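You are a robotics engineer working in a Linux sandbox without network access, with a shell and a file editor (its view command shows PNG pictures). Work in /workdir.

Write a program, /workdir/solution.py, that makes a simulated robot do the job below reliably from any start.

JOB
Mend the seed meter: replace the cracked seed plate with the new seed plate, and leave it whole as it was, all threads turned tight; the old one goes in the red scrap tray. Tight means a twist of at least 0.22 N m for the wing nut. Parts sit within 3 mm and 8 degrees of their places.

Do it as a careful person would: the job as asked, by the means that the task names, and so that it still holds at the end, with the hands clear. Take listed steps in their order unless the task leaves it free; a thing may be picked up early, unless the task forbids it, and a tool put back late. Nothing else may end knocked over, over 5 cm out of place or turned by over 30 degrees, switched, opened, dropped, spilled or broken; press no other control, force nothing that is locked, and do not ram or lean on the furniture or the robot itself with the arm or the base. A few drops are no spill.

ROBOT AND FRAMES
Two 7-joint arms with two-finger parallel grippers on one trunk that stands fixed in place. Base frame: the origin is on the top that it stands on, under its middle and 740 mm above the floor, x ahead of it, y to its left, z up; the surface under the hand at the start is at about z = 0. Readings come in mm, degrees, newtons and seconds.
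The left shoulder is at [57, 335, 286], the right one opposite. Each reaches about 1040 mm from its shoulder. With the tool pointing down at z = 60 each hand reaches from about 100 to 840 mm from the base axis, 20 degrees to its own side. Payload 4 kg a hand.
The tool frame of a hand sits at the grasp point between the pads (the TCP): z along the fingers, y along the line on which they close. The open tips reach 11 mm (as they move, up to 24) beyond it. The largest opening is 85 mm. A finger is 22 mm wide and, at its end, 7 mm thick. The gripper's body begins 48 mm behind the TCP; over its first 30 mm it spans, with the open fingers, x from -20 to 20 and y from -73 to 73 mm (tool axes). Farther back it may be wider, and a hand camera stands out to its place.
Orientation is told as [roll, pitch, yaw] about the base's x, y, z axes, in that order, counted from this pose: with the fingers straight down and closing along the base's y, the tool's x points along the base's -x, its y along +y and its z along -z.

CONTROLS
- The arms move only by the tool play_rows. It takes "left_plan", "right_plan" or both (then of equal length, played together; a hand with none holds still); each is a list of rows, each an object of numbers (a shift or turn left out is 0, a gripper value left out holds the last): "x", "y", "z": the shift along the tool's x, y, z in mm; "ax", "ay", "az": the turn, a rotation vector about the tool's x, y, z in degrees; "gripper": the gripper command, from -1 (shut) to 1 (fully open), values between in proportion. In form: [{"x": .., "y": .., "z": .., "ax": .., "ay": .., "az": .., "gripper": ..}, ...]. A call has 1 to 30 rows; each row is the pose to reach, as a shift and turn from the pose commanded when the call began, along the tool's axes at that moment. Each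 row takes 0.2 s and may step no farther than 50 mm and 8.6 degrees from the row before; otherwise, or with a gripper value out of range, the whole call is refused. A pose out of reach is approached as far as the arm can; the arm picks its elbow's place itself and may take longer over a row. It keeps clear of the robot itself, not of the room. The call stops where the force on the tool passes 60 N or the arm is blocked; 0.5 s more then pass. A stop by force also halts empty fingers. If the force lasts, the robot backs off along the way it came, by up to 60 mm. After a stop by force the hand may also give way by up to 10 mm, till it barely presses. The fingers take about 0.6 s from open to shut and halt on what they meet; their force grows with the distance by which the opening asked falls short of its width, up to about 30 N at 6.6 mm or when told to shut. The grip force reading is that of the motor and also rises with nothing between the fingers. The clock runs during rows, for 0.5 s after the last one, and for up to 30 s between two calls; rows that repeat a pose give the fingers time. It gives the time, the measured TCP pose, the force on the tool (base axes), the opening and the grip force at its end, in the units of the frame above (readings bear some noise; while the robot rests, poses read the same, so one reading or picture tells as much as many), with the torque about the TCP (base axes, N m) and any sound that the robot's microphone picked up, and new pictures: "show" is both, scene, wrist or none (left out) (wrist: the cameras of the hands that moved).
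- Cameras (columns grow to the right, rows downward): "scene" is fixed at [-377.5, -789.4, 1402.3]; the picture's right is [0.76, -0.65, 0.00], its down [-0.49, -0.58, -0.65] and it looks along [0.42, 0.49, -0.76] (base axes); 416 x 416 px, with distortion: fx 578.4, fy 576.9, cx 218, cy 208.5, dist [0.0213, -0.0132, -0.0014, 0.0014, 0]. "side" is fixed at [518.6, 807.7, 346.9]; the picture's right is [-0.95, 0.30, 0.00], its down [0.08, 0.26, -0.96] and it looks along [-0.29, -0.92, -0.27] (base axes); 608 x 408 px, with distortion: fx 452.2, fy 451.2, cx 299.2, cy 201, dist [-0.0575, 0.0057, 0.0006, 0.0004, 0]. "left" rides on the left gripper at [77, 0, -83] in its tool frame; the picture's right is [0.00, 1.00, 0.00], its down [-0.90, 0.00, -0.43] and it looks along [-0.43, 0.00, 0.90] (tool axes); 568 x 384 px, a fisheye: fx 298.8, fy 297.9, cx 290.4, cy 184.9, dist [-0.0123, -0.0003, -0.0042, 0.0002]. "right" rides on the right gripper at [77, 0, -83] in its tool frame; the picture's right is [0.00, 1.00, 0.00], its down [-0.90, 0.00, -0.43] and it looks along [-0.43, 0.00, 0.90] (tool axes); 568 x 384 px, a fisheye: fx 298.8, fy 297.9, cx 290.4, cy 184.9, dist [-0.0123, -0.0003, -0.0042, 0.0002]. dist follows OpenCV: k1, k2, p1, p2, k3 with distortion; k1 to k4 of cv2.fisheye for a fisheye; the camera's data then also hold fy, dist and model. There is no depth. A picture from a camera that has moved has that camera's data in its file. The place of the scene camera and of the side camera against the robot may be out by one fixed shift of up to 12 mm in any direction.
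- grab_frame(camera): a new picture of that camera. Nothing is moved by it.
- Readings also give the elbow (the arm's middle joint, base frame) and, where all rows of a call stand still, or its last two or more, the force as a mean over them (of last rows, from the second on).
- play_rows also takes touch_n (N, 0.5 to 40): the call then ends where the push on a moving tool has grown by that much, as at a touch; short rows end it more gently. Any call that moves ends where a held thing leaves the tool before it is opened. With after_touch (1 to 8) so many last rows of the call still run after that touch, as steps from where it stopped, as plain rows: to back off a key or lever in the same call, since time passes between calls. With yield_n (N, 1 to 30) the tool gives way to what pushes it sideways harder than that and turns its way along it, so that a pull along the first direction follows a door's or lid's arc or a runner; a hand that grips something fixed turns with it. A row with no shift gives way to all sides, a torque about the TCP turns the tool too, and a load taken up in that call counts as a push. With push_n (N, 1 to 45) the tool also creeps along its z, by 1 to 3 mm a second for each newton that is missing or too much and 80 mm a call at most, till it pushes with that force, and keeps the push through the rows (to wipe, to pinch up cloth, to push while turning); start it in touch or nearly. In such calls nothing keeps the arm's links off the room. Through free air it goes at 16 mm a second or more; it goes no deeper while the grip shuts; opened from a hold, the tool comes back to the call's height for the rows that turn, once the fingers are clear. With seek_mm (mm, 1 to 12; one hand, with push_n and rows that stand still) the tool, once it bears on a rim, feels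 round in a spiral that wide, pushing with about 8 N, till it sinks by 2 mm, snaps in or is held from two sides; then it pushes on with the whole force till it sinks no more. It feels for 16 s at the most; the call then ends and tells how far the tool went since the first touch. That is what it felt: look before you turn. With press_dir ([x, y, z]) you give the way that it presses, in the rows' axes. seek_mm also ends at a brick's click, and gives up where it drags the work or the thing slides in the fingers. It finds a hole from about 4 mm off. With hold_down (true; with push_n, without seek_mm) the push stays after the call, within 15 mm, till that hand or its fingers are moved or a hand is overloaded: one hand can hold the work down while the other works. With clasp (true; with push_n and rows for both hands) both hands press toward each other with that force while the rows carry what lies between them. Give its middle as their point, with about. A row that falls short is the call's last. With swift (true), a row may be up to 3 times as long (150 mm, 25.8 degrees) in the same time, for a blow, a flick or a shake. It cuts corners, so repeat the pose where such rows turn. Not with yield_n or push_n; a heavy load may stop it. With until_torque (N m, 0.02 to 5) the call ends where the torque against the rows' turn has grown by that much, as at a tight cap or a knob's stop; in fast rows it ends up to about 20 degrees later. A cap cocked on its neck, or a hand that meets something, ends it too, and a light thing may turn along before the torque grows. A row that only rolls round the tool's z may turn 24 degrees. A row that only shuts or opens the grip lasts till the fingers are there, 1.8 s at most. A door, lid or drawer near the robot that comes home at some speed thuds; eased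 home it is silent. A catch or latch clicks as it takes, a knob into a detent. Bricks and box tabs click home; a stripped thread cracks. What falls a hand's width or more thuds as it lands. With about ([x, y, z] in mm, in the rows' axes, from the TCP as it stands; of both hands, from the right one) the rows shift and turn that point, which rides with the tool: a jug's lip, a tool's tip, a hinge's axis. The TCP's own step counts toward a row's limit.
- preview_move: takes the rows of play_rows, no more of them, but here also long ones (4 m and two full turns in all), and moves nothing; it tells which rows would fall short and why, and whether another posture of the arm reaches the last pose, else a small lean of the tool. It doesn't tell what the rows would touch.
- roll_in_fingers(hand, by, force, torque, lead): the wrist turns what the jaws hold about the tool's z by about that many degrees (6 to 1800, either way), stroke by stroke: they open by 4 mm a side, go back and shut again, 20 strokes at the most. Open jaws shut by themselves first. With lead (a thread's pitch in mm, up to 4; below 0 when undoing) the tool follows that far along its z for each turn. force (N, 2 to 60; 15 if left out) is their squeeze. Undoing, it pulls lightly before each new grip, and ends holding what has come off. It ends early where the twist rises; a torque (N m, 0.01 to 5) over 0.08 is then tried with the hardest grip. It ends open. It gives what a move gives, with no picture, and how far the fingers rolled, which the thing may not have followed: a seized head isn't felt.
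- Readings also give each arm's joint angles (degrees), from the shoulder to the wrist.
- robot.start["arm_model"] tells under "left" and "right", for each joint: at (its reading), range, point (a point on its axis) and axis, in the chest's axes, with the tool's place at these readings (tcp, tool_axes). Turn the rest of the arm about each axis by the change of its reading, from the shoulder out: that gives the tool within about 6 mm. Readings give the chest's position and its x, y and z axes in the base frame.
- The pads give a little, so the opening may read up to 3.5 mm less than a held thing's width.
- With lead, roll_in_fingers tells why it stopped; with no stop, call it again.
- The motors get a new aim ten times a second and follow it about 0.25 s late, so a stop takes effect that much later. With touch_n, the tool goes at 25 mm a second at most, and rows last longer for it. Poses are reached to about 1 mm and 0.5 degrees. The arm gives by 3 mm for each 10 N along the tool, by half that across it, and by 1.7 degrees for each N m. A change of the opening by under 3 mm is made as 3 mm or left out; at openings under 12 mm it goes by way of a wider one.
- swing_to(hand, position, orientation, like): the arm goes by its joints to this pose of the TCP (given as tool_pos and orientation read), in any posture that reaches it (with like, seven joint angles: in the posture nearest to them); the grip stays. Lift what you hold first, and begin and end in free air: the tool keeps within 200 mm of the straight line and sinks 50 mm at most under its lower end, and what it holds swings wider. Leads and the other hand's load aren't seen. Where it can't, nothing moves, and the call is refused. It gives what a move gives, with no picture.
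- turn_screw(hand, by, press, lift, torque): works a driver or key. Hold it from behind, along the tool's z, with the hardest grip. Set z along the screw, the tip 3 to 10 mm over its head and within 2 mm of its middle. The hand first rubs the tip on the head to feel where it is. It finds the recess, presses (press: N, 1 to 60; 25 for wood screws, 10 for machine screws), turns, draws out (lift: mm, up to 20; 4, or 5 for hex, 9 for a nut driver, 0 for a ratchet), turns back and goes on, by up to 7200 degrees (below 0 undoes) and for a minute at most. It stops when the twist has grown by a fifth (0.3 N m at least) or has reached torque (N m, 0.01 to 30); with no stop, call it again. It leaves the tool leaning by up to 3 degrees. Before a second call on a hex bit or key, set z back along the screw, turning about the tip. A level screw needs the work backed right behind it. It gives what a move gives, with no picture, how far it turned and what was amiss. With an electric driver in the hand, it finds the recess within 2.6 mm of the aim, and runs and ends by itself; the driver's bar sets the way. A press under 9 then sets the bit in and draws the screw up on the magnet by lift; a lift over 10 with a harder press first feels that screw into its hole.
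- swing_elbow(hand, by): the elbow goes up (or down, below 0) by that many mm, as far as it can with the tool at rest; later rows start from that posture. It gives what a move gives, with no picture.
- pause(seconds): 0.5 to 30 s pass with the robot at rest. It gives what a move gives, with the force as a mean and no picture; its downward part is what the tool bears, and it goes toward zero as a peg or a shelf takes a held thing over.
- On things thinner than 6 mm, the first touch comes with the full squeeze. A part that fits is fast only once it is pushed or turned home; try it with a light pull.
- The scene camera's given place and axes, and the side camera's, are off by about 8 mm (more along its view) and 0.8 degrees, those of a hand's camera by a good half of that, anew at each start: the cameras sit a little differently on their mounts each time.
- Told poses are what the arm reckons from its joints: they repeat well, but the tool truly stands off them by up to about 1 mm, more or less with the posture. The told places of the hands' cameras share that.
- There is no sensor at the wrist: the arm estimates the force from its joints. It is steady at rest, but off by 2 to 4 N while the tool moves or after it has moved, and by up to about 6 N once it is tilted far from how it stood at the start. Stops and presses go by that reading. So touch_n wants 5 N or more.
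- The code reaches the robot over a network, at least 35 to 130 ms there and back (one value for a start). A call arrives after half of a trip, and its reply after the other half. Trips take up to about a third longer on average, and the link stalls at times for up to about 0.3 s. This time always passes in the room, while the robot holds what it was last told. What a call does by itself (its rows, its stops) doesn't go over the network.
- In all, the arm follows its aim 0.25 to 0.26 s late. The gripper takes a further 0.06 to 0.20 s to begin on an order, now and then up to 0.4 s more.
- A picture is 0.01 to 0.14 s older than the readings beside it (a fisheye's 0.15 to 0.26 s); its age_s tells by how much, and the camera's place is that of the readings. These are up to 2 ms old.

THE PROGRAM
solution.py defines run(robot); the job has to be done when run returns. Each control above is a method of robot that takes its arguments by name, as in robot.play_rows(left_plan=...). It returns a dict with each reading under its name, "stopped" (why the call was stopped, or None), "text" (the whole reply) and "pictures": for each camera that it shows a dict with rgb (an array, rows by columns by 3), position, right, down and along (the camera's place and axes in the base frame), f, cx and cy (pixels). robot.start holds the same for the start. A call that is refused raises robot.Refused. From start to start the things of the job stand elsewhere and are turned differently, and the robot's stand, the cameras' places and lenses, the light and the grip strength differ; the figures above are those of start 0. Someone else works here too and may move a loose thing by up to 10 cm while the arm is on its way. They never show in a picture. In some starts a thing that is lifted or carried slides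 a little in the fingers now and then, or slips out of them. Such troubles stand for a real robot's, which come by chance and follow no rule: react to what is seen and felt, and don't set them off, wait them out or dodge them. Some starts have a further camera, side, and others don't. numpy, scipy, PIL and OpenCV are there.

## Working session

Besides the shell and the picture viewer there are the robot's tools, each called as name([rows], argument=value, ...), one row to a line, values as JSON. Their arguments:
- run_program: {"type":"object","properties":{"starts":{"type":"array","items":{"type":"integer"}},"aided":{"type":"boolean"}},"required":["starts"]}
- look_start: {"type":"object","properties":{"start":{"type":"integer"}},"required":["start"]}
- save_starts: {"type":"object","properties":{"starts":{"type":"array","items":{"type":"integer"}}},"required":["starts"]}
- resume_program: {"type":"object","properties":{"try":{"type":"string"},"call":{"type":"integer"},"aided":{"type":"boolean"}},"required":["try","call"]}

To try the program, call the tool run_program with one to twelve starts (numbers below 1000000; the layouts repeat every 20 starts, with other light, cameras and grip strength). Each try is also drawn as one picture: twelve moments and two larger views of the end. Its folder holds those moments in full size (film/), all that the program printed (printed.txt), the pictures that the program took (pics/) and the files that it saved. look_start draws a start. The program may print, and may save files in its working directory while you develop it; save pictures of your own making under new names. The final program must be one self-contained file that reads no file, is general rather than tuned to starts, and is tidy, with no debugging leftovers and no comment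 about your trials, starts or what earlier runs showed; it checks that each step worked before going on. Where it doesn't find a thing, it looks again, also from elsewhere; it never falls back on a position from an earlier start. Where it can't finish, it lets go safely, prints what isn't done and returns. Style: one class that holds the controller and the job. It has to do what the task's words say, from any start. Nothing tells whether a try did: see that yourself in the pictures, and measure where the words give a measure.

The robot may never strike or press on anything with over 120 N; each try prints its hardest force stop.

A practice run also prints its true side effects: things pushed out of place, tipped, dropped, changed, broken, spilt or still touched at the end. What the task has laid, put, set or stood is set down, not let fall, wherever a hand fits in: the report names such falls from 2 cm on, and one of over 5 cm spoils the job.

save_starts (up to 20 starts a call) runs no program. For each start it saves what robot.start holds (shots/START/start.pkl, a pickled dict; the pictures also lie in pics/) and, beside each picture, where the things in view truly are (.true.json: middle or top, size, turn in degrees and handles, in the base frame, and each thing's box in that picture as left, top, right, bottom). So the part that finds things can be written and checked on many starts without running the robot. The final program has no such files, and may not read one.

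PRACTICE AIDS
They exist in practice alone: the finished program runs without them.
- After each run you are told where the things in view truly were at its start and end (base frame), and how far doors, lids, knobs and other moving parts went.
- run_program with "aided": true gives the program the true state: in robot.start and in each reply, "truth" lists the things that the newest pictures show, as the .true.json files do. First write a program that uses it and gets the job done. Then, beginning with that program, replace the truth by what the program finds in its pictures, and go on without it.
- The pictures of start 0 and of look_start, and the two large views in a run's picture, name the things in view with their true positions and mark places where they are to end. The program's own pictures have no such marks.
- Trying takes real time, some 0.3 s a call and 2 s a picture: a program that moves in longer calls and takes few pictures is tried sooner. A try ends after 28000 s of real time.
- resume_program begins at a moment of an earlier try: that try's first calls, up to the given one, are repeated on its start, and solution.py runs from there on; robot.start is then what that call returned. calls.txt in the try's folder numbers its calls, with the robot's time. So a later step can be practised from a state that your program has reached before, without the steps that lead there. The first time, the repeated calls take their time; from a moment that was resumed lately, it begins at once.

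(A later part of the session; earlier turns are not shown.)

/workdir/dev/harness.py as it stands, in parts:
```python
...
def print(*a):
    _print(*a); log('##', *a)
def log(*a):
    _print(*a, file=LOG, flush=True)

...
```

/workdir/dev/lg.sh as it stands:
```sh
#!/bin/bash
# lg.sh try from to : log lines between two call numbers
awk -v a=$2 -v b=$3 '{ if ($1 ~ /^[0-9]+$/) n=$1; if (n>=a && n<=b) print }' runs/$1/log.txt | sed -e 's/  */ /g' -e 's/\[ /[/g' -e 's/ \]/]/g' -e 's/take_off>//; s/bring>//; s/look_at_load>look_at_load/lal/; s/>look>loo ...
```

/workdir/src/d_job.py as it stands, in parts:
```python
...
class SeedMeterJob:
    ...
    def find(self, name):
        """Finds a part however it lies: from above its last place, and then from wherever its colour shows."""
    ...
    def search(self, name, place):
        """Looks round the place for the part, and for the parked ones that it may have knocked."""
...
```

run_program(starts=[12,15,5,7,9,10,11,14,16,18,21,24], aided=true)

```text
start 12: the program ran to its end; ended at 647 s after 271 calls; force stops 0; side effects: none; picture: runs/019_start12/film.png
truly, at the start (base frame, mm): seed plate middle [14.0, 147.0, 11.0], turned -21.0 degrees; cut-off brush middle [305.0, 100.0, 51.0], turned -90.0 degrees; hub cone middle [240.0, 100.0, 68.0], turned -90.0 degrees; wing nut middle [240.0, 100.0, 89.0], turned -90.0 degrees; cracked seed plate middle [240.0, 100.0, 47.0], turned -90.0 degrees; red scrap tray top [260.0, -190.0, 4.0], turned -90.0 degrees; leaflet middle [491.0, -24.0, 133.0], turned -95.0 degrees; red scrap tray middle [260.0, -190.0, 13.0], turned -90.0 degrees; oil bottle middle [604.0, 720.0, 109.0], turned -113.0 degrees
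truly, at the end (base frame, mm): seed plate middle [14.0, 147.0, 11.0], turned -21.0 degrees; cut-off brush middle [305.0, 100.0, 51.0], turned -90.0 degrees; hub cone middle [240.0, 100.0, 68.0], turned -90.0 degrees; wing nut middle [224.0, 284.0, 9.0], turned -105.0 degrees; cracked seed plate middle [240.0, 100.0, 47.0], turned -90.0 degrees; red scrap tray top [260.0, -191.0, 4.0], turned -90.0 degrees
DROP nut put_down 56 [148.  92.   9.] 90
take off the wing nut: the nut slipped out of the fingers
DROP nut lift 117 [ -37. -131.    9.] 90
take off the wing nut: the nut slipped out of the fingers
take off the wing nut: the fingers missed the nut
take off the wing nut: the nut slipped out of the fingers
DROP nut lift 193 [-60. 154.   9.] 90
take off the wing nut: the nut slipped out of the fingers
take off the wing nut: the fingers missed the nut
take off the wing nut: the fingers missed the nut
DROP nut lift 267 [-17. 185.   9.] 90
take off the wing nut: the nut slipped out of the fingers
Not done: take off the wing nut, take off the cone, take off the brush, put the cracked plate in the scrap tray, fit the new plate, fit the brush, fit the cone, put on and tighten the wing nut, check the work
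sim 646.7 real 1154 calls 271

start 15: the program ran to its end; ended at 521 s after 279 calls; force stops 0; side effects: none; picture: runs/019_start15/film.png
truly, at the start (base frame, mm): seed plate middle [199.0, 173.0, 11.0], turned 8.0 degrees; cut-off brush middle [254.0, -100.0, 51.0], turned -90.0 degrees; hub cone middle [190.0, -100.0, 68.0], turned -90.0 degrees; wing nut middle [190.0, -100.0, 89.0], turned -90.0 degrees; cracked seed plate middle [190.0, -100.0, 47.0], turned -90.0 degrees; red scrap tray top [210.0, -390.0, 4.0], turned -90.0 degrees; leaflet middle [501.0, -38.0, 133.0], turned -88.0 degrees; oil bottle middle [565.0, -600.0, 109.0], turned -84.0 degrees; red scrap tray middle [210.0, -390.0, 13.0], turned -90.0 degrees; squeeze bottle middle [541.0, -720.0, 86.0], turned -71.0 degrees
truly, at the end (base frame, mm): seed plate middle [190.0, -100.0, 47.0], turned 30.0 degrees; cut-off brush middle [254.0, -101.0, 51.0], turned -90.0 degrees; hub cone middle [189.0, -100.0, 68.0], turned -165.0 degrees; wing nut middle [190.0, -100.0, 97.0], turned 30.0 degrees; cracked seed plate middle [210.0, -392.0, 15.0], turned -120.0 degrees; red scrap tray top [210.0, -390.0, 4.0], turned -90.0 degrees
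DROP nut lift 51 [ 7. 43. 52.] 0
take off the wing nut: the nut slipped out of the fingers
DROP cone put_down 89 [ 68. 150.  10.] 0
take off the cone: the cone slipped out of the fingers
DROP brush lift 108 [53. 11. 57.] 21
take off the brush: the brush slipped out of the fingers
DROP old plate lift 148 [ 0. -1. 47.] 0
put the cracked plate in the scrap tray: the old plate slipped out of the fingers
DROP new plate lift 189 [ 10. 272.  11.] 0
fit the new plate: the new plate slipped out of the fingers
The seed meter is mended.
sim 520.6 real 1060 calls 279

start 5: the program ran to its end; ended at 740 s after 376 calls; force stops 0; side effects: none; picture: runs/019_start5/film.png
truly, at the start (base frame, mm): seed plate middle [328.0, 414.0, 11.0], turned 171.0 degrees; cut-off brush middle [355.0, 50.0, 51.0], turned -90.0 degrees; hub cone middle [290.0, 50.0, 68.0], turned -90.0 degrees; wing nut middle [290.0, 50.0, 89.0], turned -90.0 degrees; cracked seed plate middle [290.0, 50.0, 47.0], turned -90.0 degrees; red scrap tray top [310.0, -240.0, 4.0], turned -90.0 degrees; leaflet middle [548.0, -14.0, 133.0], turned -97.0 degrees; red scrap tray middle [310.0, -240.0, 13.0], turned -90.0 degrees
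truly, at the end (base frame, mm): seed plate middle [290.0, 50.0, 47.0], turned 150.0 degrees; cut-off brush middle [355.0, 50.0, 51.0], turned -90.0 degrees; hub cone middle [291.0, 50.0, 68.0], turned -89.0 degrees; wing nut middle [290.0, 50.0, 97.0], turned 150.0 degrees; cracked seed plate middle [310.0, -241.0, 15.0], turned -90.0 degrees; red scrap tray top [310.0, -240.0, 4.0], turned -90.0 degrees; leaflet middle [548.0, -14.0, 133.0], turned -97.0 degrees
DROP nut put_down 53 [ 63. 118.   9.] 90
take off the wing nut: the nut slipped out of the fingers
take off the wing nut: the fingers missed the nut
DROP nut lift 112 [ 80. 226.   9.] 90
take off the wing nut: the nut slipped out of the fingers
take off the wing nut: the fingers missed the nut
DROP cone put_down 175 [-121.  -72.   15.] 10
take off the cone: the cone slipped out of the fingers
DROP brush lift 210 [58.  4. 57.] 22
take off the brush: the brush slipped out of the fingers
DROP new plate lift 274 [ 38. 365.  11.] 0
fit the new plate: the new plate slipped out of the fingers
The seed meter is mended.
sim 739.6 real 1469 calls 376

start 7: the program ran to its end; ended at 572 s after 310 calls; force stops 0; side effects: none; picture: runs/019_start7/film.png
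truly, at the start (base frame, mm): seed plate middle [275.0, 247.0, 11.0], turned 3.0 degrees; cut-off brush middle [355.0, 50.0, 51.0], turned -90.0 degrees; hub cone middle [290.0, 50.0, 68.0], turned -90.0 degrees; wing nut middle [290.0, 50.0, 89.0], turned -90.0 degrees; cracked seed plate middle [290.0, 50.0, 47.0], turned -90.0 degrees; red scrap tray top [310.0, -240.0, 4.0], turned -90.0 degrees; leaflet middle [555.0, 83.0, 133.0], turned -77.0 degrees; red scrap tray middle [310.0, -240.0, 13.0], turned -90.0 degrees
truly, at the end (base frame, mm): seed plate middle [290.0, 50.0, 47.0], turned -30.0 degrees; cut-off brush middle [354.0, 49.0, 51.0], turned -90.0 degrees; hub cone middle [289.0, 50.0, 68.0], turned -92.0 degrees; wing nut middle [290.0, 50.0, 97.0], turned 120.0 degrees; cracked seed plate middle [311.0, -240.0, 15.0], turned -90.0 degrees; red scrap tray top [310.0, -240.0, 4.0], turned -90.0 degrees; leaflet middle [555.0, 83.0, 133.0], turned -77.0 degrees
DROP nut lift 51 [-67. -47.  19.] 0
take off the wing nut: the nut slipped out of the fingers
take off the wing nut: the nut slipped out of the fingers
DROP cone lift 92 [ 1. -1. 68.] 0
take off the cone: the cone slipped out of the fingers
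DROP new plate put_down 163 [-14. 138.  16.] 4
fit the new plate: the new plate slipped out of the fingers
DROP cone put_down 240 [-131.  -73.   10.] 0
fit the cone: the cone slipped out of the fingers
The seed meter is mended.
sim 571.6 real 1139 calls 310

start 9: the program ran to its end; ended at 685 s after 346 calls; force stops 0; side effects: none; picture: runs/019_start9/film.png
truly, at the start (base frame, mm): seed plate middle [301.0, 266.0, 11.0], turned -122.0 degrees; cut-off brush middle [304.0, 0.0, 51.0], turned -90.0 degrees; hub cone middle [240.0, 0.0, 68.0], turned -90.0 degrees; wing nut middle [240.0, 0.0, 89.0], turned -90.0 degrees; cracked seed plate middle [240.0, 0.0, 47.0], turned -90.0 degrees; red scrap tray top [260.0, -290.0, 4.0], turned -90.0 degrees; leaflet middle [548.0, -62.0, 133.0], turned -84.0 degrees; red scrap tray middle [260.0, -290.0, 13.0], turned -90.0 degrees; oil bottle middle [615.0, -500.0, 109.0], turned -84.0 degrees
truly, at the end (base frame, mm): seed plate middle [240.0, 0.0, 47.0], turned -150.0 degrees; cut-off brush middle [304.0, 0.0, 51.0], turned -90.0 degrees; hub cone middle [240.0, 0.0, 68.0], turned -91.0 degrees; wing nut middle [240.0, 0.0, 97.0], turned 90.0 degrees; cracked seed plate middle [259.0, -291.0, 15.0], turned -31.0 degrees; red scrap tray top [260.0, -290.0, 4.0], turned -90.0 degrees; leaflet middle [548.0, -62.0, 133.0], turned -84.0 degrees
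DROP nut put_down 53 [28. 35. 52.] 0
take off the wing nut: the nut slipped out of the fingers
DROP cone lift 89 [ 0.  0. 68.] 0
take off the cone: the cone slipped out of the fingers
DROP brush lift 124 [65.  0. 51.] 0
take off the brush: the brush slipped out of the fingers
DROP brush lift 156 [-201. -156.    8.] 3
take off the brush: the brush slipped out of the fingers
DROP old plate lift 181 [ 0.  0. 47.] 0
put the cracked plate in the scrap tray: the old plate slipped out of the fingers
fit the new plate: the new plate slipped out of the fingers
fit the cone: the cone slipped out of the fingers
The seed meter is mended.
sim 685.3 real 1364 calls 346

start 10: the program ran to its end; ended at 569 s after 311 calls; force stops 0; side effects: none; picture: runs/019_start10/film.png
truly, at the start (base frame, mm): seed plate middle [217.0, 289.0, 11.0], turned 101.0 degrees; cut-off brush middle [355.0, 50.0, 51.0], turned -90.0 degrees; hub cone middle [290.0, 50.0, 68.0], turned -90.0 degrees; wing nut middle [290.0, 50.0, 89.0], turned -90.0 degrees; cracked seed plate middle [290.0, 50.0, 47.0], turned -90.0 degrees; red scrap tray top [310.0, -240.0, 4.0], turned -90.0 degrees; leaflet middle [552.0, 163.0, 133.0], turned -72.0 degrees; red scrap tray middle [310.0, -240.0, 13.0], turned -90.0 degrees; oil bottle middle [665.0, -450.0, 109.0], turned -84.0 degrees
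truly, at the end (base frame, mm): seed plate middle [290.0, 50.0, 47.0], turned 90.0 degrees; cut-off brush middle [354.0, 50.0, 51.0], turned -90.0 degrees; hub cone middle [290.0, 50.0, 68.0], turned -85.0 degrees; wing nut middle [290.0, 50.0, 97.0], turned -150.0 degrees; cracked seed plate middle [311.0, -242.0, 15.0], turned -91.0 degrees; red scrap tray top [310.0, -240.0, 4.0], turned -90.0 degrees; red scrap tray middle [310.0, -240.0, 13.0], turned -90.0 degrees
DROP cone put_down 72 [-36. -35.  52.] 2
take off the cone: the cone slipped out of the fingers
DROP old plate put_down 132 [   6. -118.   33.] 23
put the cracked plate in the scrap tray: the old plate slipped out of the fingers
DROP cone lift 226 [-155. -147.   10.] 0
fit the cone: the cone slipped out of the fingers
DROP nut lift 281 [ 56. 247.  11.] 0
put on and tighten the wing nut: the nut slipped out of the fingers
The seed meter is mended.
sim 569.3 real 1144 calls 311

start 11: the program ran to its end; ended at 484 s after 245 calls; force stops 0; side effects: none; picture: runs/019_start11/film.png
truly, at the start (base frame, mm): seed plate middle [244.0, 153.0, 11.0], turned -173.0 degrees; cut-off brush middle [254.0, -50.0, 51.0], turned -90.0 degrees; hub cone middle [190.0, -50.0, 68.0], turned -90.0 degrees; wing nut middle [190.0, -50.0, 89.0], turned -90.0 degrees; cracked seed plate middle [190.0, -50.0, 47.0], turned -90.0 degrees; red scrap tray top [210.0, -340.0, 4.0], turned -90.0 degrees; leaflet middle [472.0, -166.0, 133.0], turned -101.0 degrees; red scrap tray middle [210.0, -340.0, 13.0], turned -90.0 degrees; oil bottle middle [565.0, -550.0, 109.0], turned -84.0 degrees
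truly, at the end (base frame, mm): seed plate middle [190.0, -51.0, 47.0], turned -150.0 degrees; cut-off brush middle [-26.0, -217.0, 8.0], turned -90.0 degrees; hub cone middle [349.0, 83.0, 10.0], turned -99.0 degrees; wing nut middle [13.0, -133.0, 11.0], turned 97.0 degrees; cracked seed plate middle [211.0, -340.0, 15.0], turned -90.0 degrees; red scrap tray top [210.0, -340.0, 4.0], turned -90.0 degrees
take off the cone: play_rows was refused: row 2 steps farther than a row can; nothing moved
DROP cone lift 86 [ 0.  0. 68.] 0
take off the cone: the cone slipped out of the fingers
DROP brush lift 121 [ 42. -10.  51.] 2
take off the brush: the brush slipped out of the fingers
put the cracked plate in the scrap tray: the left hand did not get where it was sent
DROP old plate lift 161 [ 0. -1. 47.] 0
put the cracked plate in the scrap tray: the old plate slipped out of the fingers
DROP new plate put_down 204 [ 37. 188.  11.] 0
fit the new plate: the new plate slipped out of the fingers
fit the brush: swing_to was refused: it found no way there; nothing moved
fit the brush: swing_to was refused: it found no way there; nothing moved
fit the brush: swing_to was refused: it found no way there; nothing moved
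fit the brush: swing_to was refused: it found no way there; nothing moved
fit the brush: swing_to was refused: it found no way there; nothing moved
fit the brush: swing_to was refused: it found no way there; nothing moved
fit the brush: swing_to was refused: it found no way there; nothing moved
fit the brush: swing_to was refused: it found no way there; nothing moved
Not done: fit the brush, fit the cone, put on and tighten the wing nut, check the work
sim 484.1 real 917 calls 245

start 14: the program ran to its end; ended at 534 s after 287 calls; force stops 0; side effects: none; picture: runs/019_start14/film.png
truly, at the start (base frame, mm): seed plate middle [217.0, 170.0, 11.0], turned -45.0 degrees; cut-off brush middle [354.0, 0.0, 51.0], turned -90.0 degrees; hub cone middle [290.0, 0.0, 68.0], turned -90.0 degrees; wing nut middle [290.0, 0.0, 89.0], turned -90.0 degrees; cracked seed plate middle [290.0, 0.0, 47.0], turned -90.0 degrees; red scrap tray top [310.0, -290.0, 4.0], turned -90.0 degrees; leaflet middle [570.0, 109.0, 133.0], turned -96.0 degrees; red scrap tray middle [310.0, -290.0, 13.0], turned -90.0 degrees
truly, at the end (base frame, mm): seed plate middle [290.0, -1.0, 47.0], turned -30.0 degrees; cut-off brush middle [354.0, -1.0, 51.0], turned -90.0 degrees; hub cone middle [290.0, 0.0, 68.0], turned 92.0 degrees; wing nut middle [290.0, 0.0, 97.0], turned -120.0 degrees; cracked seed plate middle [311.0, -290.0, 15.0], turned -90.0 degrees; red scrap tray top [310.0, -290.0, 4.0], turned -90.0 degrees; leaflet middle [570.0, 109.0, 133.0], turned -96.0 degrees
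DROP nut lift 51 [ 0. -0. 97.] 0
take off the wing nut: the nut slipped out of the fingers
DROP cone put_down 98 [-179.  108.   10.] 0
take off the cone: the cone slipped out of the fingers
DROP brush lift 131 [-174.  -96.    8.] 3
take off the brush: the brush slipped out of the fingers
DROP old plate lift 150 [ 0. -0. 47.] 0
put the cracked plate in the scrap tray: the old plate slipped out of the fingers
DROP new plate lift 190 [-74. 175.  11.] 0
fit the new plate: the new plate slipped out of the fingers
The seed meter is mended.
sim 533.5 real 1036 calls 287

start 16: the program ran to its end; ended at 1420 s after 579 calls; force stops 0; side effects: none; picture: runs/019_start16/film.png
truly, at the start (base frame, mm): seed plate middle [278.0, 342.0, 11.0], turned -65.0 degrees; cut-off brush middle [355.0, 100.0, 51.0], turned -90.0 degrees; hub cone middle [290.0, 100.0, 68.0], turned -90.0 degrees; wing nut middle [290.0, 100.0, 89.0], turned -90.0 degrees; cracked seed plate middle [290.0, 100.0, 47.0], turned -90.0 degrees; red scrap tray top [310.0, -190.0, 4.0], turned -90.0 degrees; leaflet middle [550.0, 102.0, 133.0], turned -89.0 degrees; red scrap tray middle [310.0, -190.0, 13.0], turned -90.0 degrees
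truly, at the end (base frame, mm): seed plate middle [290.0, 100.0, 47.0], turned -90.0 degrees; cut-off brush middle [355.0, 100.0, 51.0], turned -90.0 degrees; hub cone middle [290.0, 100.0, 68.0], turned -75.0 degrees; wing nut middle [159.0, 102.0, 8.0], turned 73.0 degrees; cracked seed plate middle [312.0, -189.0, 15.0], turned -90.0 degrees; red scrap tray top [310.0, -190.0, 4.0], turned -90.0 degrees
DROP nut put_down 52 [ 9. 51. 52.] 0
take off the wing nut: the nut slipped out of the fingers
DROP cone put_down 90 [-57. -15.  52.] 0
take off the cone: the cone slipped out of the fingers
DROP new plate lift 159 [ -8. 240.  11.] 0
fit the new plate: the new plate slipped out of the fingers
DROP nut put_down 272 [-75. -75.  17.] 90
put on and tighten the wing nut: the nut slipped out of the fingers
put on and tighten the wing nut: the fingers missed the nut
put on and tighten the wing nut: the nut slipped out of the fingers
put on and tighten the wing nut: the fingers missed the nut
put on and tighten the wing nut: the nut is nowhere to be seen
put on and tighten the wing nut: the fingers missed the nut
put on and tighten the wing nut: the fingers missed the nut
DROP nut lift 575 [-131.    2.    8.] 129
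put on and tighten the wing nut: the nut slipped out of the fingers
Not done: put on and tighten the wing nut, check the work
sim 1420.4 real 2299 calls 579

start 18: the program ran to its end; ended at 720 s after 354 calls; force stops 0; side effects: none; picture: runs/019_start18/film.png
truly, at the start (base frame, mm): seed plate middle [197.0, 345.0, 11.0], turned 74.0 degrees; cut-off brush middle [255.0, 50.0, 51.0], turned -90.0 degrees; hub cone middle [190.0, 50.0, 68.0], turned -90.0 degrees; wing nut middle [190.0, 50.0, 89.0], turned -90.0 degrees; cracked seed plate middle [190.0, 50.0, 47.0], turned -90.0 degrees; red scrap tray top [210.0, -240.0, 4.0], turned -90.0 degrees; leaflet middle [458.0, 79.0, 133.0], turned -94.0 degrees; red scrap tray middle [210.0, -240.0, 13.0], turned -90.0 degrees; oil bottle middle [554.0, 670.0, 109.0], turned -113.0 degrees
truly, at the end (base frame, mm): seed plate middle [189.0, 50.0, 47.0], turned 90.0 degrees; cut-off brush middle [255.0, 50.0, 51.0], turned -90.0 degrees; hub cone middle [189.0, 50.0, 68.0], turned -68.0 degrees; wing nut middle [190.0, 50.0, 97.0], turned -179.0 degrees; cracked seed plate middle [208.0, -241.0, 15.0], turned -90.0 degrees; red scrap tray top [210.0, -240.0, 4.0], turned -90.0 degrees; leaflet middle [458.0, 79.0, 133.0], turned -94.0 degrees
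DROP nut lift 51 [-0.  0. 97.] 0
take off the wing nut: the nut slipped out of the fingers
DROP cone lift 96 [ 1. -1. 68.] 0
take off the cone: the cone slipped out of the fingers
DROP brush lift 132 [43. 12. 51.] 1
take off the brush: the brush slipped out of the fingers
DROP new plate lift 202 [  5. 295.  11.] 0
fit the new plate: the new plate slipped out of the fingers
DROP cone lift 279 [   5. -145.   10.] 0
fit the cone: the cone slipped out of the fingers
The seed meter is mended.
sim 719.7 real 1325 calls 354

start 21: the program ran to its end; ended at 499 s after 183 calls; force stops 0; side effects: none; picture: runs/019_start21/film.png
truly, at the start (base frame, mm): seed plate middle [240.0, 218.0, 11.0], turned -43.0 degrees; cut-off brush middle [354.0, 0.0, 51.0], turned -90.0 degrees; hub cone middle [290.0, 0.0, 68.0], turned -90.0 degrees; wing nut middle [290.0, 0.0, 89.0], turned -90.0 degrees; cracked seed plate middle [290.0, 0.0, 47.0], turned -90.0 degrees; red scrap tray top [310.0, -290.0, 4.0], turned -90.0 degrees; leaflet middle [562.0, -122.0, 133.0], turned -90.0 degrees; red scrap tray middle [310.0, -290.0, 13.0], turned -90.0 degrees; oil bottle middle [665.0, -500.0, 109.0], turned -84.0 degrees
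truly, at the end (base frame, mm): seed plate middle [240.0, 218.0, 11.0], turned -43.0 degrees; cut-off brush middle [354.0, 0.0, 51.0], turned -90.0 degrees; hub cone middle [290.0, 0.0, 68.0], turned -90.0 degrees; wing nut middle [259.0, 101.0, 9.0], turned -23.0 degrees; cracked seed plate middle [290.0, 0.0, 47.0], turned -90.0 degrees; red scrap tray top [310.0, -290.0, 4.0], turned -90.0 degrees
DROP nut put_down 56 [-30. 106.   9.] 90
take off the wing nut: the nut slipped out of the fingers
take off the wing nut: the fingers missed the nut
take off the wing nut: the fingers missed the nut
take off the wing nut: the fingers missed the nut
take off the wing nut: the fingers missed the nut
take off the wing nut: the fingers missed the nut
take off the wing nut: the fingers missed the nut
take off the wing nut: the fingers missed the nut
Not done: take off the wing nut, take off the cone, take off the brush, put the cracked plate in the scrap tray, fit the new plate, fit the brush, fit the cone, put on and tighten the wing nut, check the work
sim 499.4 real 893 calls 183

start 24: the program ran to its end; ended at 853 s after 418 calls; force stops 0; side effects: none; picture: runs/019_start24/film.png
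truly, at the start (base frame, mm): seed plate middle [72.0, 144.0, 11.0], turned 119.0 degrees; cut-off brush middle [304.0, -50.0, 51.0], turned -90.0 degrees; hub cone middle [240.0, -50.0, 68.0], turned -90.0 degrees; wing nut middle [240.0, -50.0, 89.0], turned -90.0 degrees; cracked seed plate middle [240.0, -50.0, 47.0], turned -90.0 degrees; red scrap tray top [260.0, -340.0, 4.0], turned -90.0 degrees; leaflet middle [515.0, -56.0, 133.0], turned -77.0 degrees; red scrap tray middle [260.0, -340.0, 13.0], turned -90.0 degrees; oil bottle middle [615.0, -550.0, 109.0], turned -84.0 degrees; squeeze bottle middle [592.0, -670.0, 86.0], turned -71.0 degrees
truly, at the end (base frame, mm): seed plate middle [240.0, -50.0, 47.0], turned 90.0 degrees; cut-off brush middle [358.0, -50.0, 13.0], turned -90.0 degrees; hub cone middle [240.0, -51.0, 68.0], turned -93.0 degrees; wing nut middle [240.0, -50.0, 97.0], turned 150.0 degrees; cracked seed plate middle [261.0, -338.0, 15.0], turned -89.0 degrees; red scrap tray top [260.0, -340.0, 4.0], turned -90.0 degrees; leaflet middle [515.0, -56.0, 133.0], turned -77.0 degrees
DROP nut lift 51 [ 38. -78.  17.] 90
take off the wing nut: the nut slipped out of the fingers
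take off the wing nut: the nut met something on the way down
take off the wing nut: the nut met something on the way down
take off the wing nut: the fingers missed the nut
DROP nut lift 119 [-162.  -40.   11.] 0
take off the wing nut: the nut slipped out of the fingers
DROP cone lift 138 [ 1.  0. 68.] 0
take off the cone: the cone slipped out of the fingers
DROP brush lift 173 [59. -1. 58.] 24
take off the brush: the brush slipped out of the fingers
fit the new plate: the new plate slipped out of the fingers
DROP brush lift 286 [-139. -159.    8.] 3
fit the brush: the brush slipped out of the fingers
The seed meter is mended.
sim 852.6 real 1561 calls 418
```

```bash
cd /workdir; dev/lg.sh 019_start21 56 125 230
```

```text
56 160.0 carry>put_down>move l [334.7 87.8 130.7] [-0.8 7.2 -78.7] w 42.4 F [-0.3 0.4 -0.5] Tz 0.07 J [88 40 68 112 -36 62 -105] MOVED nut [289.0, 0.0, 113.0]->[259.0, 106.0, 9.0] yaw -20.0 tilt 90
## DROP nut put_down 56 [-30. 106. 9.] 90
57 carry>put_down>move EXC the nut slipped out of the fingers time_s: 161.4 | left_tool_pos: [334.7, 87.7, 130.6] | left_orientation: [-0.7, 7.2, -78.7] | left_force: [-0.1, 0.5, -0.5] | left_mean force: [-0.13, 0.47, -0.43] | lef
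## take off the wing nut: the nut slipped out of the fingers
58 162.8 free_hand>grip l [334.7 87.7 130.6] [-0.7 7.2 -78.7] w 14.1 F [-0.2 0.5 -0.4] Tz 0.07 J [88 40 68 112 -36 62 -105] 
59 163.6 free_hand>rise>move l [334.7 87.7 169.6] [-0.7 7.1 -78.7] w 14.1 F [-0.5 0.1 -1.8] Tz 0.11 J [91 37 72 109 -32 67 -107] 
60 165.4 search>look_round>travel>move l [323.1 97.5 390.1] [0. 0.2 -79.] w 14.1 F [1.3 -0.2 -1.6] Tz 0.11 J [110 17 92 88 -17 93 -120] 
61 172.2 search>look_round>travel>swing l [323.2 99.9 390.] [0. -0.1 138.8] w 14.1 F [1.5 1. 0.1] Tz 0.01 J [43 5 3 86 0 89 0] 
62 174.1 search>look_round>travel>move l [333.2 90.5 210.1] [-0.1 0. 138.8] w 85.3 F [0. 0.7 -2.1] Tz 0.03 J [42 14 1 110 0 56 0] 
63 176.6 find>search>look_round>twist l [334.1 90.5 210.] [0.3 0. -106.3] w 85.3 F [0.1 1. -0.1] Tz 0.03 J [98 35 87 112 -37 70 -72] 
64 LOOK search>look_round
65 180.7 find>search>look_round>twist l [334. 90.8 209.9] [0. 0. 23.9] w 85.3 F [1. 0.1 0.4] Tz 0.04 J [-11 49 -93 108 50 80 61] 
66 LOOK search>look_round
67 183.2 find>search>look_round>twist l [334.3 90.6 210.1] [0.1 0. 139.] w 85.3 F [-0.1 1. -0.3] Tz 0.02 J [32 15 -11 109 3 56 -3] 
68 LOOK search>look_round
 note new plate 0.95 [240.5 219.6 -0.3] yaw 46.9 tilt 0.1 ('err', ([0.5, 1.6, -0.3]), -43.0, 0)
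 note nut 0.74 [261.7 117.4 9.1] yaw 0.3 tilt 90.8 ('err', ([-0.9, 1. , -0.]), -20.0, 90)
 plan nut left pick [258.6 108.4 32.5] 161 pitch 0 w 19 cost 57 cpu 0.3
69 211.0 carry>approach>travel>move l [258. 108.9 169.1] [-0.4 0.2 160.4] w 41.2 F [2.5 -0.1 0.] Tz 0.01 J [40 10 -10 124 3 45 -32] 
70 212.6 carry>approach>travel>move l [258.1 107.2 77.9] [0.3 -0.2 160.7] w 41.2 F [0.2 0.1 0.3] Tz -0.09 J [42 24 -8 132 6 25 -35] 
71 LOOK carry>approach
 note nut 0.77 [261.6 116.6 9.4] yaw -1.2 tilt 90.5 ('err', ([-1.2, 0.2, 0.3]), -20.0, 90)
72 214.0 carry>grasp>move l [258.1 108.4 62.7] [0. 0.2 160.8] w 41.2 F [0.2 0.6 -0.6] Tz 0.03 J [43 26 -6 133 8 21 -37] 
73 216.2 carry>grasp>move l [258.9 107.4 32.4] [0. 0.2 160.7] w 41.2 F [0.5 0.2 -0.1] Tz 0.04 J [45 31 -4 134 9 15 -38] 
74 217.6 carry>grasp>grip l [259. 107.4 32.3] [0.3 -0.2 160.7] w 13.2 F [1.5 0.2 -0.5] Tz 0.02 J [44 31 -5 134 8 15 -37] MOVED nut [259.0, 106.0, 9.0]->[262.0, 102.0, 9.0] yaw -20.0 tilt 92
## take off the wing nut: the fingers missed the nut
75 219.0 free_hand>grip l [259. 107.4 32.3] [0.3 -0.1 160.7] w 27.5 F [1.5 0.4 -0.4] Tz 0.01 J [44 31 -5 134 8 15 -37] 
76 220.4 free_hand>rise>move l [258.6 107.2 170.3] [0.3 0.1 160.8] w 27.5 F [0.6 -0.6 -0.2] Tz 0.09 J [38 10 -11 124 2 45 -31] 
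77 222.9 search>look_round>travel>swing l [261.6 116.3 210.2] [0.1 0.1 133.5] w 27.5 F [0.3 -0.8 -1.3] Tz 0.02 J [44 5 -3 121 0 54 0] 
78 224.6 search>look_round>travel>move l [261.3 116.8 209.9] [-0.1 -0.4 133.5] w 84.8 F [0.5 -0.2 -1.6] Tz 0.04 J [44 6 -3 120 0 54 0] 
79 227.4 find>search>look_round>twist l [261.6 117. 209.6] [0. 0. -111.5] w 84.8 F [-0.2 -0.1 -0.6] Tz 0.05 J [111 11 76 122 -13 56 -97] 
80 LOOK search>look_round
81 231.9 find>search>look_round>twist l [262.1 116.6 210.3] [0. 0. 18.3] w 84.8 F [-0.2 -0.3 -0.7] Tz 0.04 J [-16 24 -82 119 28 60 82] 
82 LOOK search>look_round
83 234.7 find>search>look_round>twist l [261.9 116.6 210.1] [0. -0.2 133.4] w 84.8 F [0.2 1.2 0.6] Tz 0.04 J [28 6 -20 120 3 54 -3] 
84 LOOK search>look_round
 note new plate 0.88 [240.6 219.2 -0.6] yaw 47.0 tilt 0.1 ('err', ([0.6, 1.2, -0.6]), -43.0, 0)
 note nut 0.79 [264.5 112.7 9.3] yaw -2.5 tilt 90.8 ('err', ([-0.2, 0.4, 0.1]), -19.0, 90)
 plan nut left pick [261.3 103.8 32.5] -20 pitch 0 w 19 cost 84 cpu 0.2
85 265.3 carry>approach>travel>swing l [261.1 104.2 170.5] [0. 0.2 -19.4] w 84.8 F [0.6 0.2 -0.1] Tz 0.1 J [44 11 -4 123 1 46 150] 
86 266.9 carry>approach>travel>move l [261.9 103.2 77.] [-0.1 -0.2 -19.8] w 41.2 F [-0.4 -0.2 -0.7] Tz 0.09 J [46 24 -2 131 2 25 150] 
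87 LOOK carry>approach
 note nut 0.94 [264.6 112.8 9.6] yaw -2.5 tilt 90.5 ('err', ([-0.1, 0.5, 0.5]), -19.0, 90)
88 267.9 carry>grasp>move l [261.7 103.9 62.4] [-0.1 -0.3 -19.8] w 41.2 F [1.5 0.3 0.7] Tz -0.01 J [46 26 -2 132 3 22 149] 
89 269.9 carry>grasp>move l [260.9 104.1 32.3] [0.3 0.1 -19.8] w 41.2 F [0.4 0. -0.4] Tz -0.01 J [47 32 -1 133 4 16 148] 
90 271.3 carry>grasp>grip l [260.4 106.5 32.6] [0.4 0.5 -19.4] w 12.8 F [0.2 3.7 0.4] Tz -0.08 J [47 32 -2 133 4 16 148] MOVED nut [261.0, 102.0, 9.0]->[263.0, 101.0, 9.0] yaw -20.0 tilt 91
## take off the wing nut: the fingers missed the nut
91 272.4 free_hand>grip l [260.5 104.7 32.6] [0. 0.2 -19.4] w 26.5 F [0.8 1.4 -0.5] Tz -0.05 J [46 32 -2 133 3 16 148] 
92 273.8 free_hand>rise>move l [260.5 103.9 170.3] [0. 0.1 -19.4] w 26.5 F [0. -0.5 -0.6] Tz 0.08 J [45 11 -4 124 1 46 150] 
93 282.3 search>look_round>travel>swing l [265. 112.6 210.4] [0.1 0.1 133.2] w 26.5 F [0.1 -0.1 -0.7] Tz 0.1 J [48 6 2 120 0 54 1] 
94 283.5 search>look_round>travel>move l [264.2 113.1 209.7] [0. -0.2 133.7] w 85.3 F [0. -0.2 -1.] Tz 0.11 J [49 6 2 120 0 54 0] 
95 286.3 find>search>look_round>twist l [263.9 113.2 209.] [0.1 0.2 -111.7] w 85.3 F [-0.4 0.3 -0.3] Tz -0.01 J [112 13 77 122 -15 56 -95] 
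96 LOOK search>look_round
97 290.8 find>search>look_round>twist l [263.7 113.2 209.8] [-0.1 -0.1 18.4] w 85.3 F [0.2 -0.1 -1.3] Tz 0.09 J [-16 26 -83 119 30 61 80] 
98 LOOK search>look_round
99 293.5 find>search>look_round>twist l [264.2 112.9 209.3] [0. -0.2 133.6] w 85.3 F [0.5 -0.5 -1.1] Tz 0.06 J [30 7 -18 119 3 54 -3] 
100 LOOK search>look_round
 note new plate 0.91 [240.5 219.1 -0.6] yaw 47.0 tilt 0.1 ('err', ([0.5, 1.1, -0.6]), -43.0, 0)
 note nut 0.79 [265.9 111.5 9.7] yaw -0.5 tilt 91.1 ('err', ([-0.8, 0.2, 0.5]), -20.0, 90)
 plan nut left pick [262.7 102.6 32.5] 160 pitch 0 w 19 cost 108 cpu 0.2
101 312.2 carry>approach>travel>move l [262.7 102.7 170.2] [0.1 0.2 159.9] w 40.7 F [0.2 0.2 -1.4] Tz 0.17 J [35 12 -15 123 4 46 -33] 
102 313.8 carry>approach>travel>move l [262.7 102.7 77.1] [0.1 0.1 159.9] w 40.7 F [0.9 1.6 -0.1] Tz 0.08 J [39 24 -11 131 10 26 -39] 
103 LOOK carry>approach
 note nut 0.79 [266. 111.3 10.1] yaw -1.6 tilt 90.8 ('err', ([-0.8, -0. , 1.]), -20.0, 90)
104 315.1 carry>grasp>move l [262.6 102.6 62.5] [-0.3 -0.3 159.9] w 40.7 F [1. 0.9 -0.8] Tz 0.02 J [41 27 -10 131 12 23 -40] 
105 317.2 carry>grasp>move l [263. 102. 33.1] [0.1 0. 159.8] w 40.7 F [-0.1 -0.2 0.] Tz -0.02 J [43 32 -7 132 13 16 -41] 
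106 318.6 carry>grasp>grip l [261.4 105.9 33.1] [-0.4 -0.4 159.8] w 13.2 F [0. 5.2 1.2] Tz -0.14 J [43 32 -7 133 13 17 -41] 
## take off the wing nut: the fingers missed the nut
107 320.2 free_hand>grip l [261.4 106. 33.1] [-0.5 -0.4 159.7] w 27.5 F [0.9 -0.4 -0.1] Tz -0.06 J [43 32 -7 133 13 17 -41] 
108 321.6 free_hand>rise>move l [261.9 103.5 170.4] [0. 0.3 159.8] w 27.5 F [0.3 -0.2 -1.9] Tz -0.01 J [35 11 -15 123 4 46 -33] 
109 324.2 search>look_round>travel>swing l [266. 111.3 210.3] [0.3 0.1 133.5] w 27.5 F [0.1 -0.1 -0.2] Tz -0.08 J [40 6 -6 120 1 54 -1] 
110 325.4 search>look_round>travel>move l [266.2 111.5 210.] [-0.4 0. 133.] w 84.8 F [-0.1 0.2 -0.5] Tz -0.05 J [41 6 -6 120 1 54 -1] 
111 328.1 find>search>look_round>twist l [266.2 111.2 210.1] [-0.1 0.3 -111.7] w 84.8 F [0.4 0.1 -0.3] Tz -0.08 J [111 14 78 121 -16 57 -93] 
112 LOOK search>look_round
113 332.6 find>search>look_round>twist l [266.2 110.8 210.2] [0.4 -0.3 18.2] w 84.8 F [1.3 0.6 -1.2] Tz 0.08 J [-14 27 -82 118 31 62 79] 
114 LOOK search>look_round
115 335.3 find>search>look_round>twist l [266.1 111.5 209.8] [-0.6 -0.1 133.2] w 84.8 F [-0.1 -1.1 -0.2] Tz -0.02 J [31 7 -18 119 3 54 -4] 
116 LOOK search>look_round
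 note new plate 0.89 [240.7 219.1 -0.4] yaw 46.9 tilt 0.1 ('err', ([0.7, 1.1, -0.4]), -43.0, 0)
 note nut 0.80 [266.5 111.7 9.9] yaw -0.8 tilt 90.3 ('err', ([-0.4, 0.4, 0.9]), -20.0, 90)
 plan nut left pick [263.3 102.8 34.7] 159 pitch -16 w 19 cost 106 cpu 0.2
117 355.7 carry>approach>travel>move l [263.1 102.9 170.1] [0.2 -16.2 159.1] w 41.2 F [-0.8 -0.4 -0.4] Tz 0.02 J [32 22 -13 111 -2 63 -23] 
118 357.3 carry>approach>travel>move l [263.1 101.8 79.9] [-0.1 -15.9 159.2] w 41.2 F [0.5 0.1 -2.1] Tz 0.07 J [34 32 -12 117 0 46 -24] 
119 LOOK carry>approach
 note nut 0.84 [267.1 111.6 10.3] yaw -1.6 tilt 90.0 ('err', ([0.2, 0.3, 1.3]), -20.0, 90)
120 358.2 carry>grasp>move l [264. 102.9 63.6] [-0.1 -16. 159.1] w 41.2 F [-1.2 -0.5 -0.7] Tz 0.01 J [34 34 -12 117 0 44 -24] 
121 360.2 carry>grasp>move l [264.5 102.5 35.5] [-0.1 -16. 159.1] w 41.2 F [0.2 0.8 -1.2] Tz 0.06 J [34 38 -11 118 1 39 -24] 
122 361.6 carry>grasp>grip l [264.6 103.3 35.9] [0. -16.4 159.] w 13.2 F [0.2 2.3 0.1] Tz -0.01 J [34 38 -11 118 1 39 -23] MOVED nut [263.0, 101.0, 9.0]->[262.0, 100.0, 9.0] yaw -23.0 tilt 94
## take off the wing nut: the fingers missed the nut
123 363.0 free_hand>grip l [264.1 102. 35.3] [0.5 -16.1 158.9] w 27.5 F [-1. 0.7 0.2] Tz 0.02 J [34 38 -11 118 1 39 -23] MOVED nut [262.0, 100.0, 9.0]->[262.0, 101.0, 9.0] yaw -22.0 tilt 90
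124 364.2 free_hand>rise>move l [264.1 102. 170.7] [0.5 -15.8 158.9] w 27.5 F [0.3 0.3 0.3] Tz 0.0 J [32 22 -14 111 -2 62 -23] 
125 366.3 search>look_round>travel>swing l [267.3 111.1 210.] [-0.2 0. 133.6] w 27.5 F [0.1 0.2 -0.6] Tz 0.12 J [45 6 -2 120 0 54 -1] 
```

```bash
cd /workdir && cat > dev/nutlog.py <<'EOF'
import re,glob,sys
for f in sorted(sum([glob.glob(f'runs/{r}_start*/log.txt') for r in sys.argv[1:]],[])):
    L=open(f).read().split('\n'); note=plan=None; out=[]
    for i,l in enumerate(L):
        l=re.sub(r'\s+',' ',l)
        if l.startswith(' note nut'): note=l
        if l.startswith(' plan nut') and 'NONE' not in l: plan=l; 
        if 'grasp>grip' in l and plan and 'reach_for' not in l:
            m=re.search(r'tilt ([\d.]+) .*, (-?[\d.]+), (\d+)\)',note)
            if m and float(m.group(1))>20:
                n=l.split()[0]; w=re.search(r' w ([\d.]+)',l).group(1); mv=re.search(r'MOVED.*',l)
                nxt=[]
                for k in L[i+1:i+30]:
                    k=re.sub(r'\s+',' ',k)
                    if k.startswith('## DROP'): nxt.append('DROP'); break
                    if k.startswith('##'): nxt.append(k.split(': ')[-1]); break
                    if k.startswith(' goal'): nxt.append(re.search(r'pitch.*tilt \d+',k).group(0))
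                    if 'release>move' in k: 
                        z=[re.search(r'tilt (\d+)',x[x.find('MOVED'):]) for x in L[i+1:i+30] if 'release>' in x and 'MOVED' in x]; nxt.append('released '+(z[-1].group(0) if z else '?')); break
                print(f[5:-8],n,'tilt',m.group(1),'/',m.group(3),re.search(r'pitch.*w \d+',plan).group(0),'->',w,mv.group(0)[-8:] if mv else '','|',' | '.join(nxt))
            plan=None
EOF
python3 dev/nutlog.py 014 019
```

```text
014_start19 330 tilt 128.8 / 129 pitch 16 w 44 -> 44.0  | pitch 56 tilt 86 | released tilt 90
014_start19 357 tilt 90.7 / 90 pitch 0 w 44 -> 42.8  | pitch 62 tilt 29 | the nut slipped out of the fingers
014_start3 306 tilt 89.4 / 90 pitch 0 w 44 -> 42.3  | pitch -22 tilt 68 | released tilt 90
014_start3 329 tilt 88.9 / 90 pitch 0 w 44 -> 43.2  | pitch 74 tilt 16 | released tilt 0
014_start6 301 tilt 88.4 / 90 pitch 24 w 19 -> 16.4  tilt 90 | pitch 0 tilt 89 | released tilt 90
014_start6 327 tilt 90.3 / 90 pitch 0 w 44 -> 43.3  | pitch 68 tilt 22 | the nut slipped out of the fingers
014_start8 89 tilt 128.8 / 129 pitch -24 w 44 -> 44.1  | pitch 74 tilt 30 | released tilt 0
019_start12 82 tilt 94.3 / 90 pitch -8 w 19 -> 20.0  | pitch 0 tilt 94 | released tilt 90
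019_start12 115 tilt 91.4 / 90 pitch 0 w 44 -> 42.9  | DROP
019_start12 134 tilt 90.1 / 90 pitch 0 w 44 -> 17.1  tilt 80 | the fingers missed the nut
019_start12 150 tilt 90.0 / 90 pitch 0 w 19 -> 21.2  | the nut slipped out of the fingers
019_start12 168 tilt 89.4 / 90 pitch 0 w 19 -> 21.2  | pitch 0 tilt 89 | released ?
019_start12 191 tilt 90.3 / 90 pitch -8 w 44 -> 43.2  | DROP
019_start12 210 tilt 92.0 / 90 pitch 0 w 44 -> 17.1  tilt 76 | the fingers missed the nut
019_start12 226 tilt 89.5 / 90 pitch 24 w 19 -> 19.7  | pitch 0 tilt 91 | released tilt 90
019_start12 249 tilt 89.9 / 90 pitch 0 w 44 -> 17.1  tilt 72 | the fingers missed the nut
019_start12 265 tilt 91.5 / 90 pitch 0 w 44 -> 43.2  | DROP
019_start16 299 tilt 90.3 / 90 pitch 8 w 19 -> 19.2  | pitch 0 tilt 91 | released ?
019_start16 322 tilt 89.8 / 90 pitch 0 w 44 -> 0.0 tilt 129 | the fingers missed the nut
019_start16 340 tilt 128.6 / 129 pitch 32 w 44 -> 43.9  | the nut slipped out of the fingers
019_start16 367 tilt 90.8 / 90 pitch -40 w 44 -> 0.0  tilt 90 | the fingers missed the nut
019_start16 513 tilt 98.8 / 90 pitch -24 w 19 -> 16.8  tilt 95 | pitch 0 tilt 99 | released tilt 90
019_start16 539 tilt 90.5 / 90 pitch -8 w 44 -> 0.0  tilt 90 | the fingers missed the nut
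019_start16 554 tilt 89.5 / 90 pitch -32 w 19 -> 13.2  tilt 90 | the fingers missed the nut
019_start16 573 tilt 92.6 / 90 pitch 0 w 44 -> 43.2  | DROP
019_start21 74 tilt 90.5 / 90 pitch 0 w 19 -> 13.2  tilt 92 | the fingers missed the nut
019_start21 90 tilt 90.5 / 90 pitch 0 w 19 -> 12.8  tilt 91 | the fingers missed the nut
019_start21 106 tilt 90.8 / 90 pitch 0 w 19 -> 13.2  | the fingers missed the nut
019_start21 122 tilt 90.0 / 90 pitch -16 w 19 -> 13.2  tilt 94 | the fingers missed the nut
019_start21 138 tilt 89.3 / 90 pitch 0 w 19 -> 13.2  | the fingers missed the nut
019_start21 164 tilt 90.1 / 90 pitch 16 w 19 -> 12.8  tilt 92 | the fingers missed the nut
019_start21 180 tilt 90.2 / 90 pitch 16 w 19 -> 13.2  tilt 94 | the fingers missed the nut
019_start24 69 tilt 86.9 / 90 pitch 0 w 19 -> 18.1  tilt 93 | pitch 0 tilt 87 | the nut met something on the way down
019_start24 101 tilt 90.2 / 90 pitch 0 w 44 -> 16.7  tilt 63 | the fingers missed the nut
019_start24 117 tilt 88.5 / 90 pitch 0 w 44 -> 43.2  | DROP
019_start5 71 tilt 90.2 / 90 pitch 8 w 19 -> 13.1  tilt 90 | the fingers missed the nut
019_start5 87 tilt 91.4 / 90 pitch -8 w 19 -> 19.5  | pitch 0 tilt 91 | released tilt 90
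019_start5 110 tilt 90.0 / 90 pitch 0 w 44 -> 42.9  | DROP
019_start5 128 tilt 90.9 / 90 pitch 0 w 44 -> 17.3  tilt 77 | the fingers missed the nut
019_start5 144 tilt 90.3 / 90 pitch 0 w 44 -> 43.2  | pitch 74 tilt 17 | released tilt 0
```

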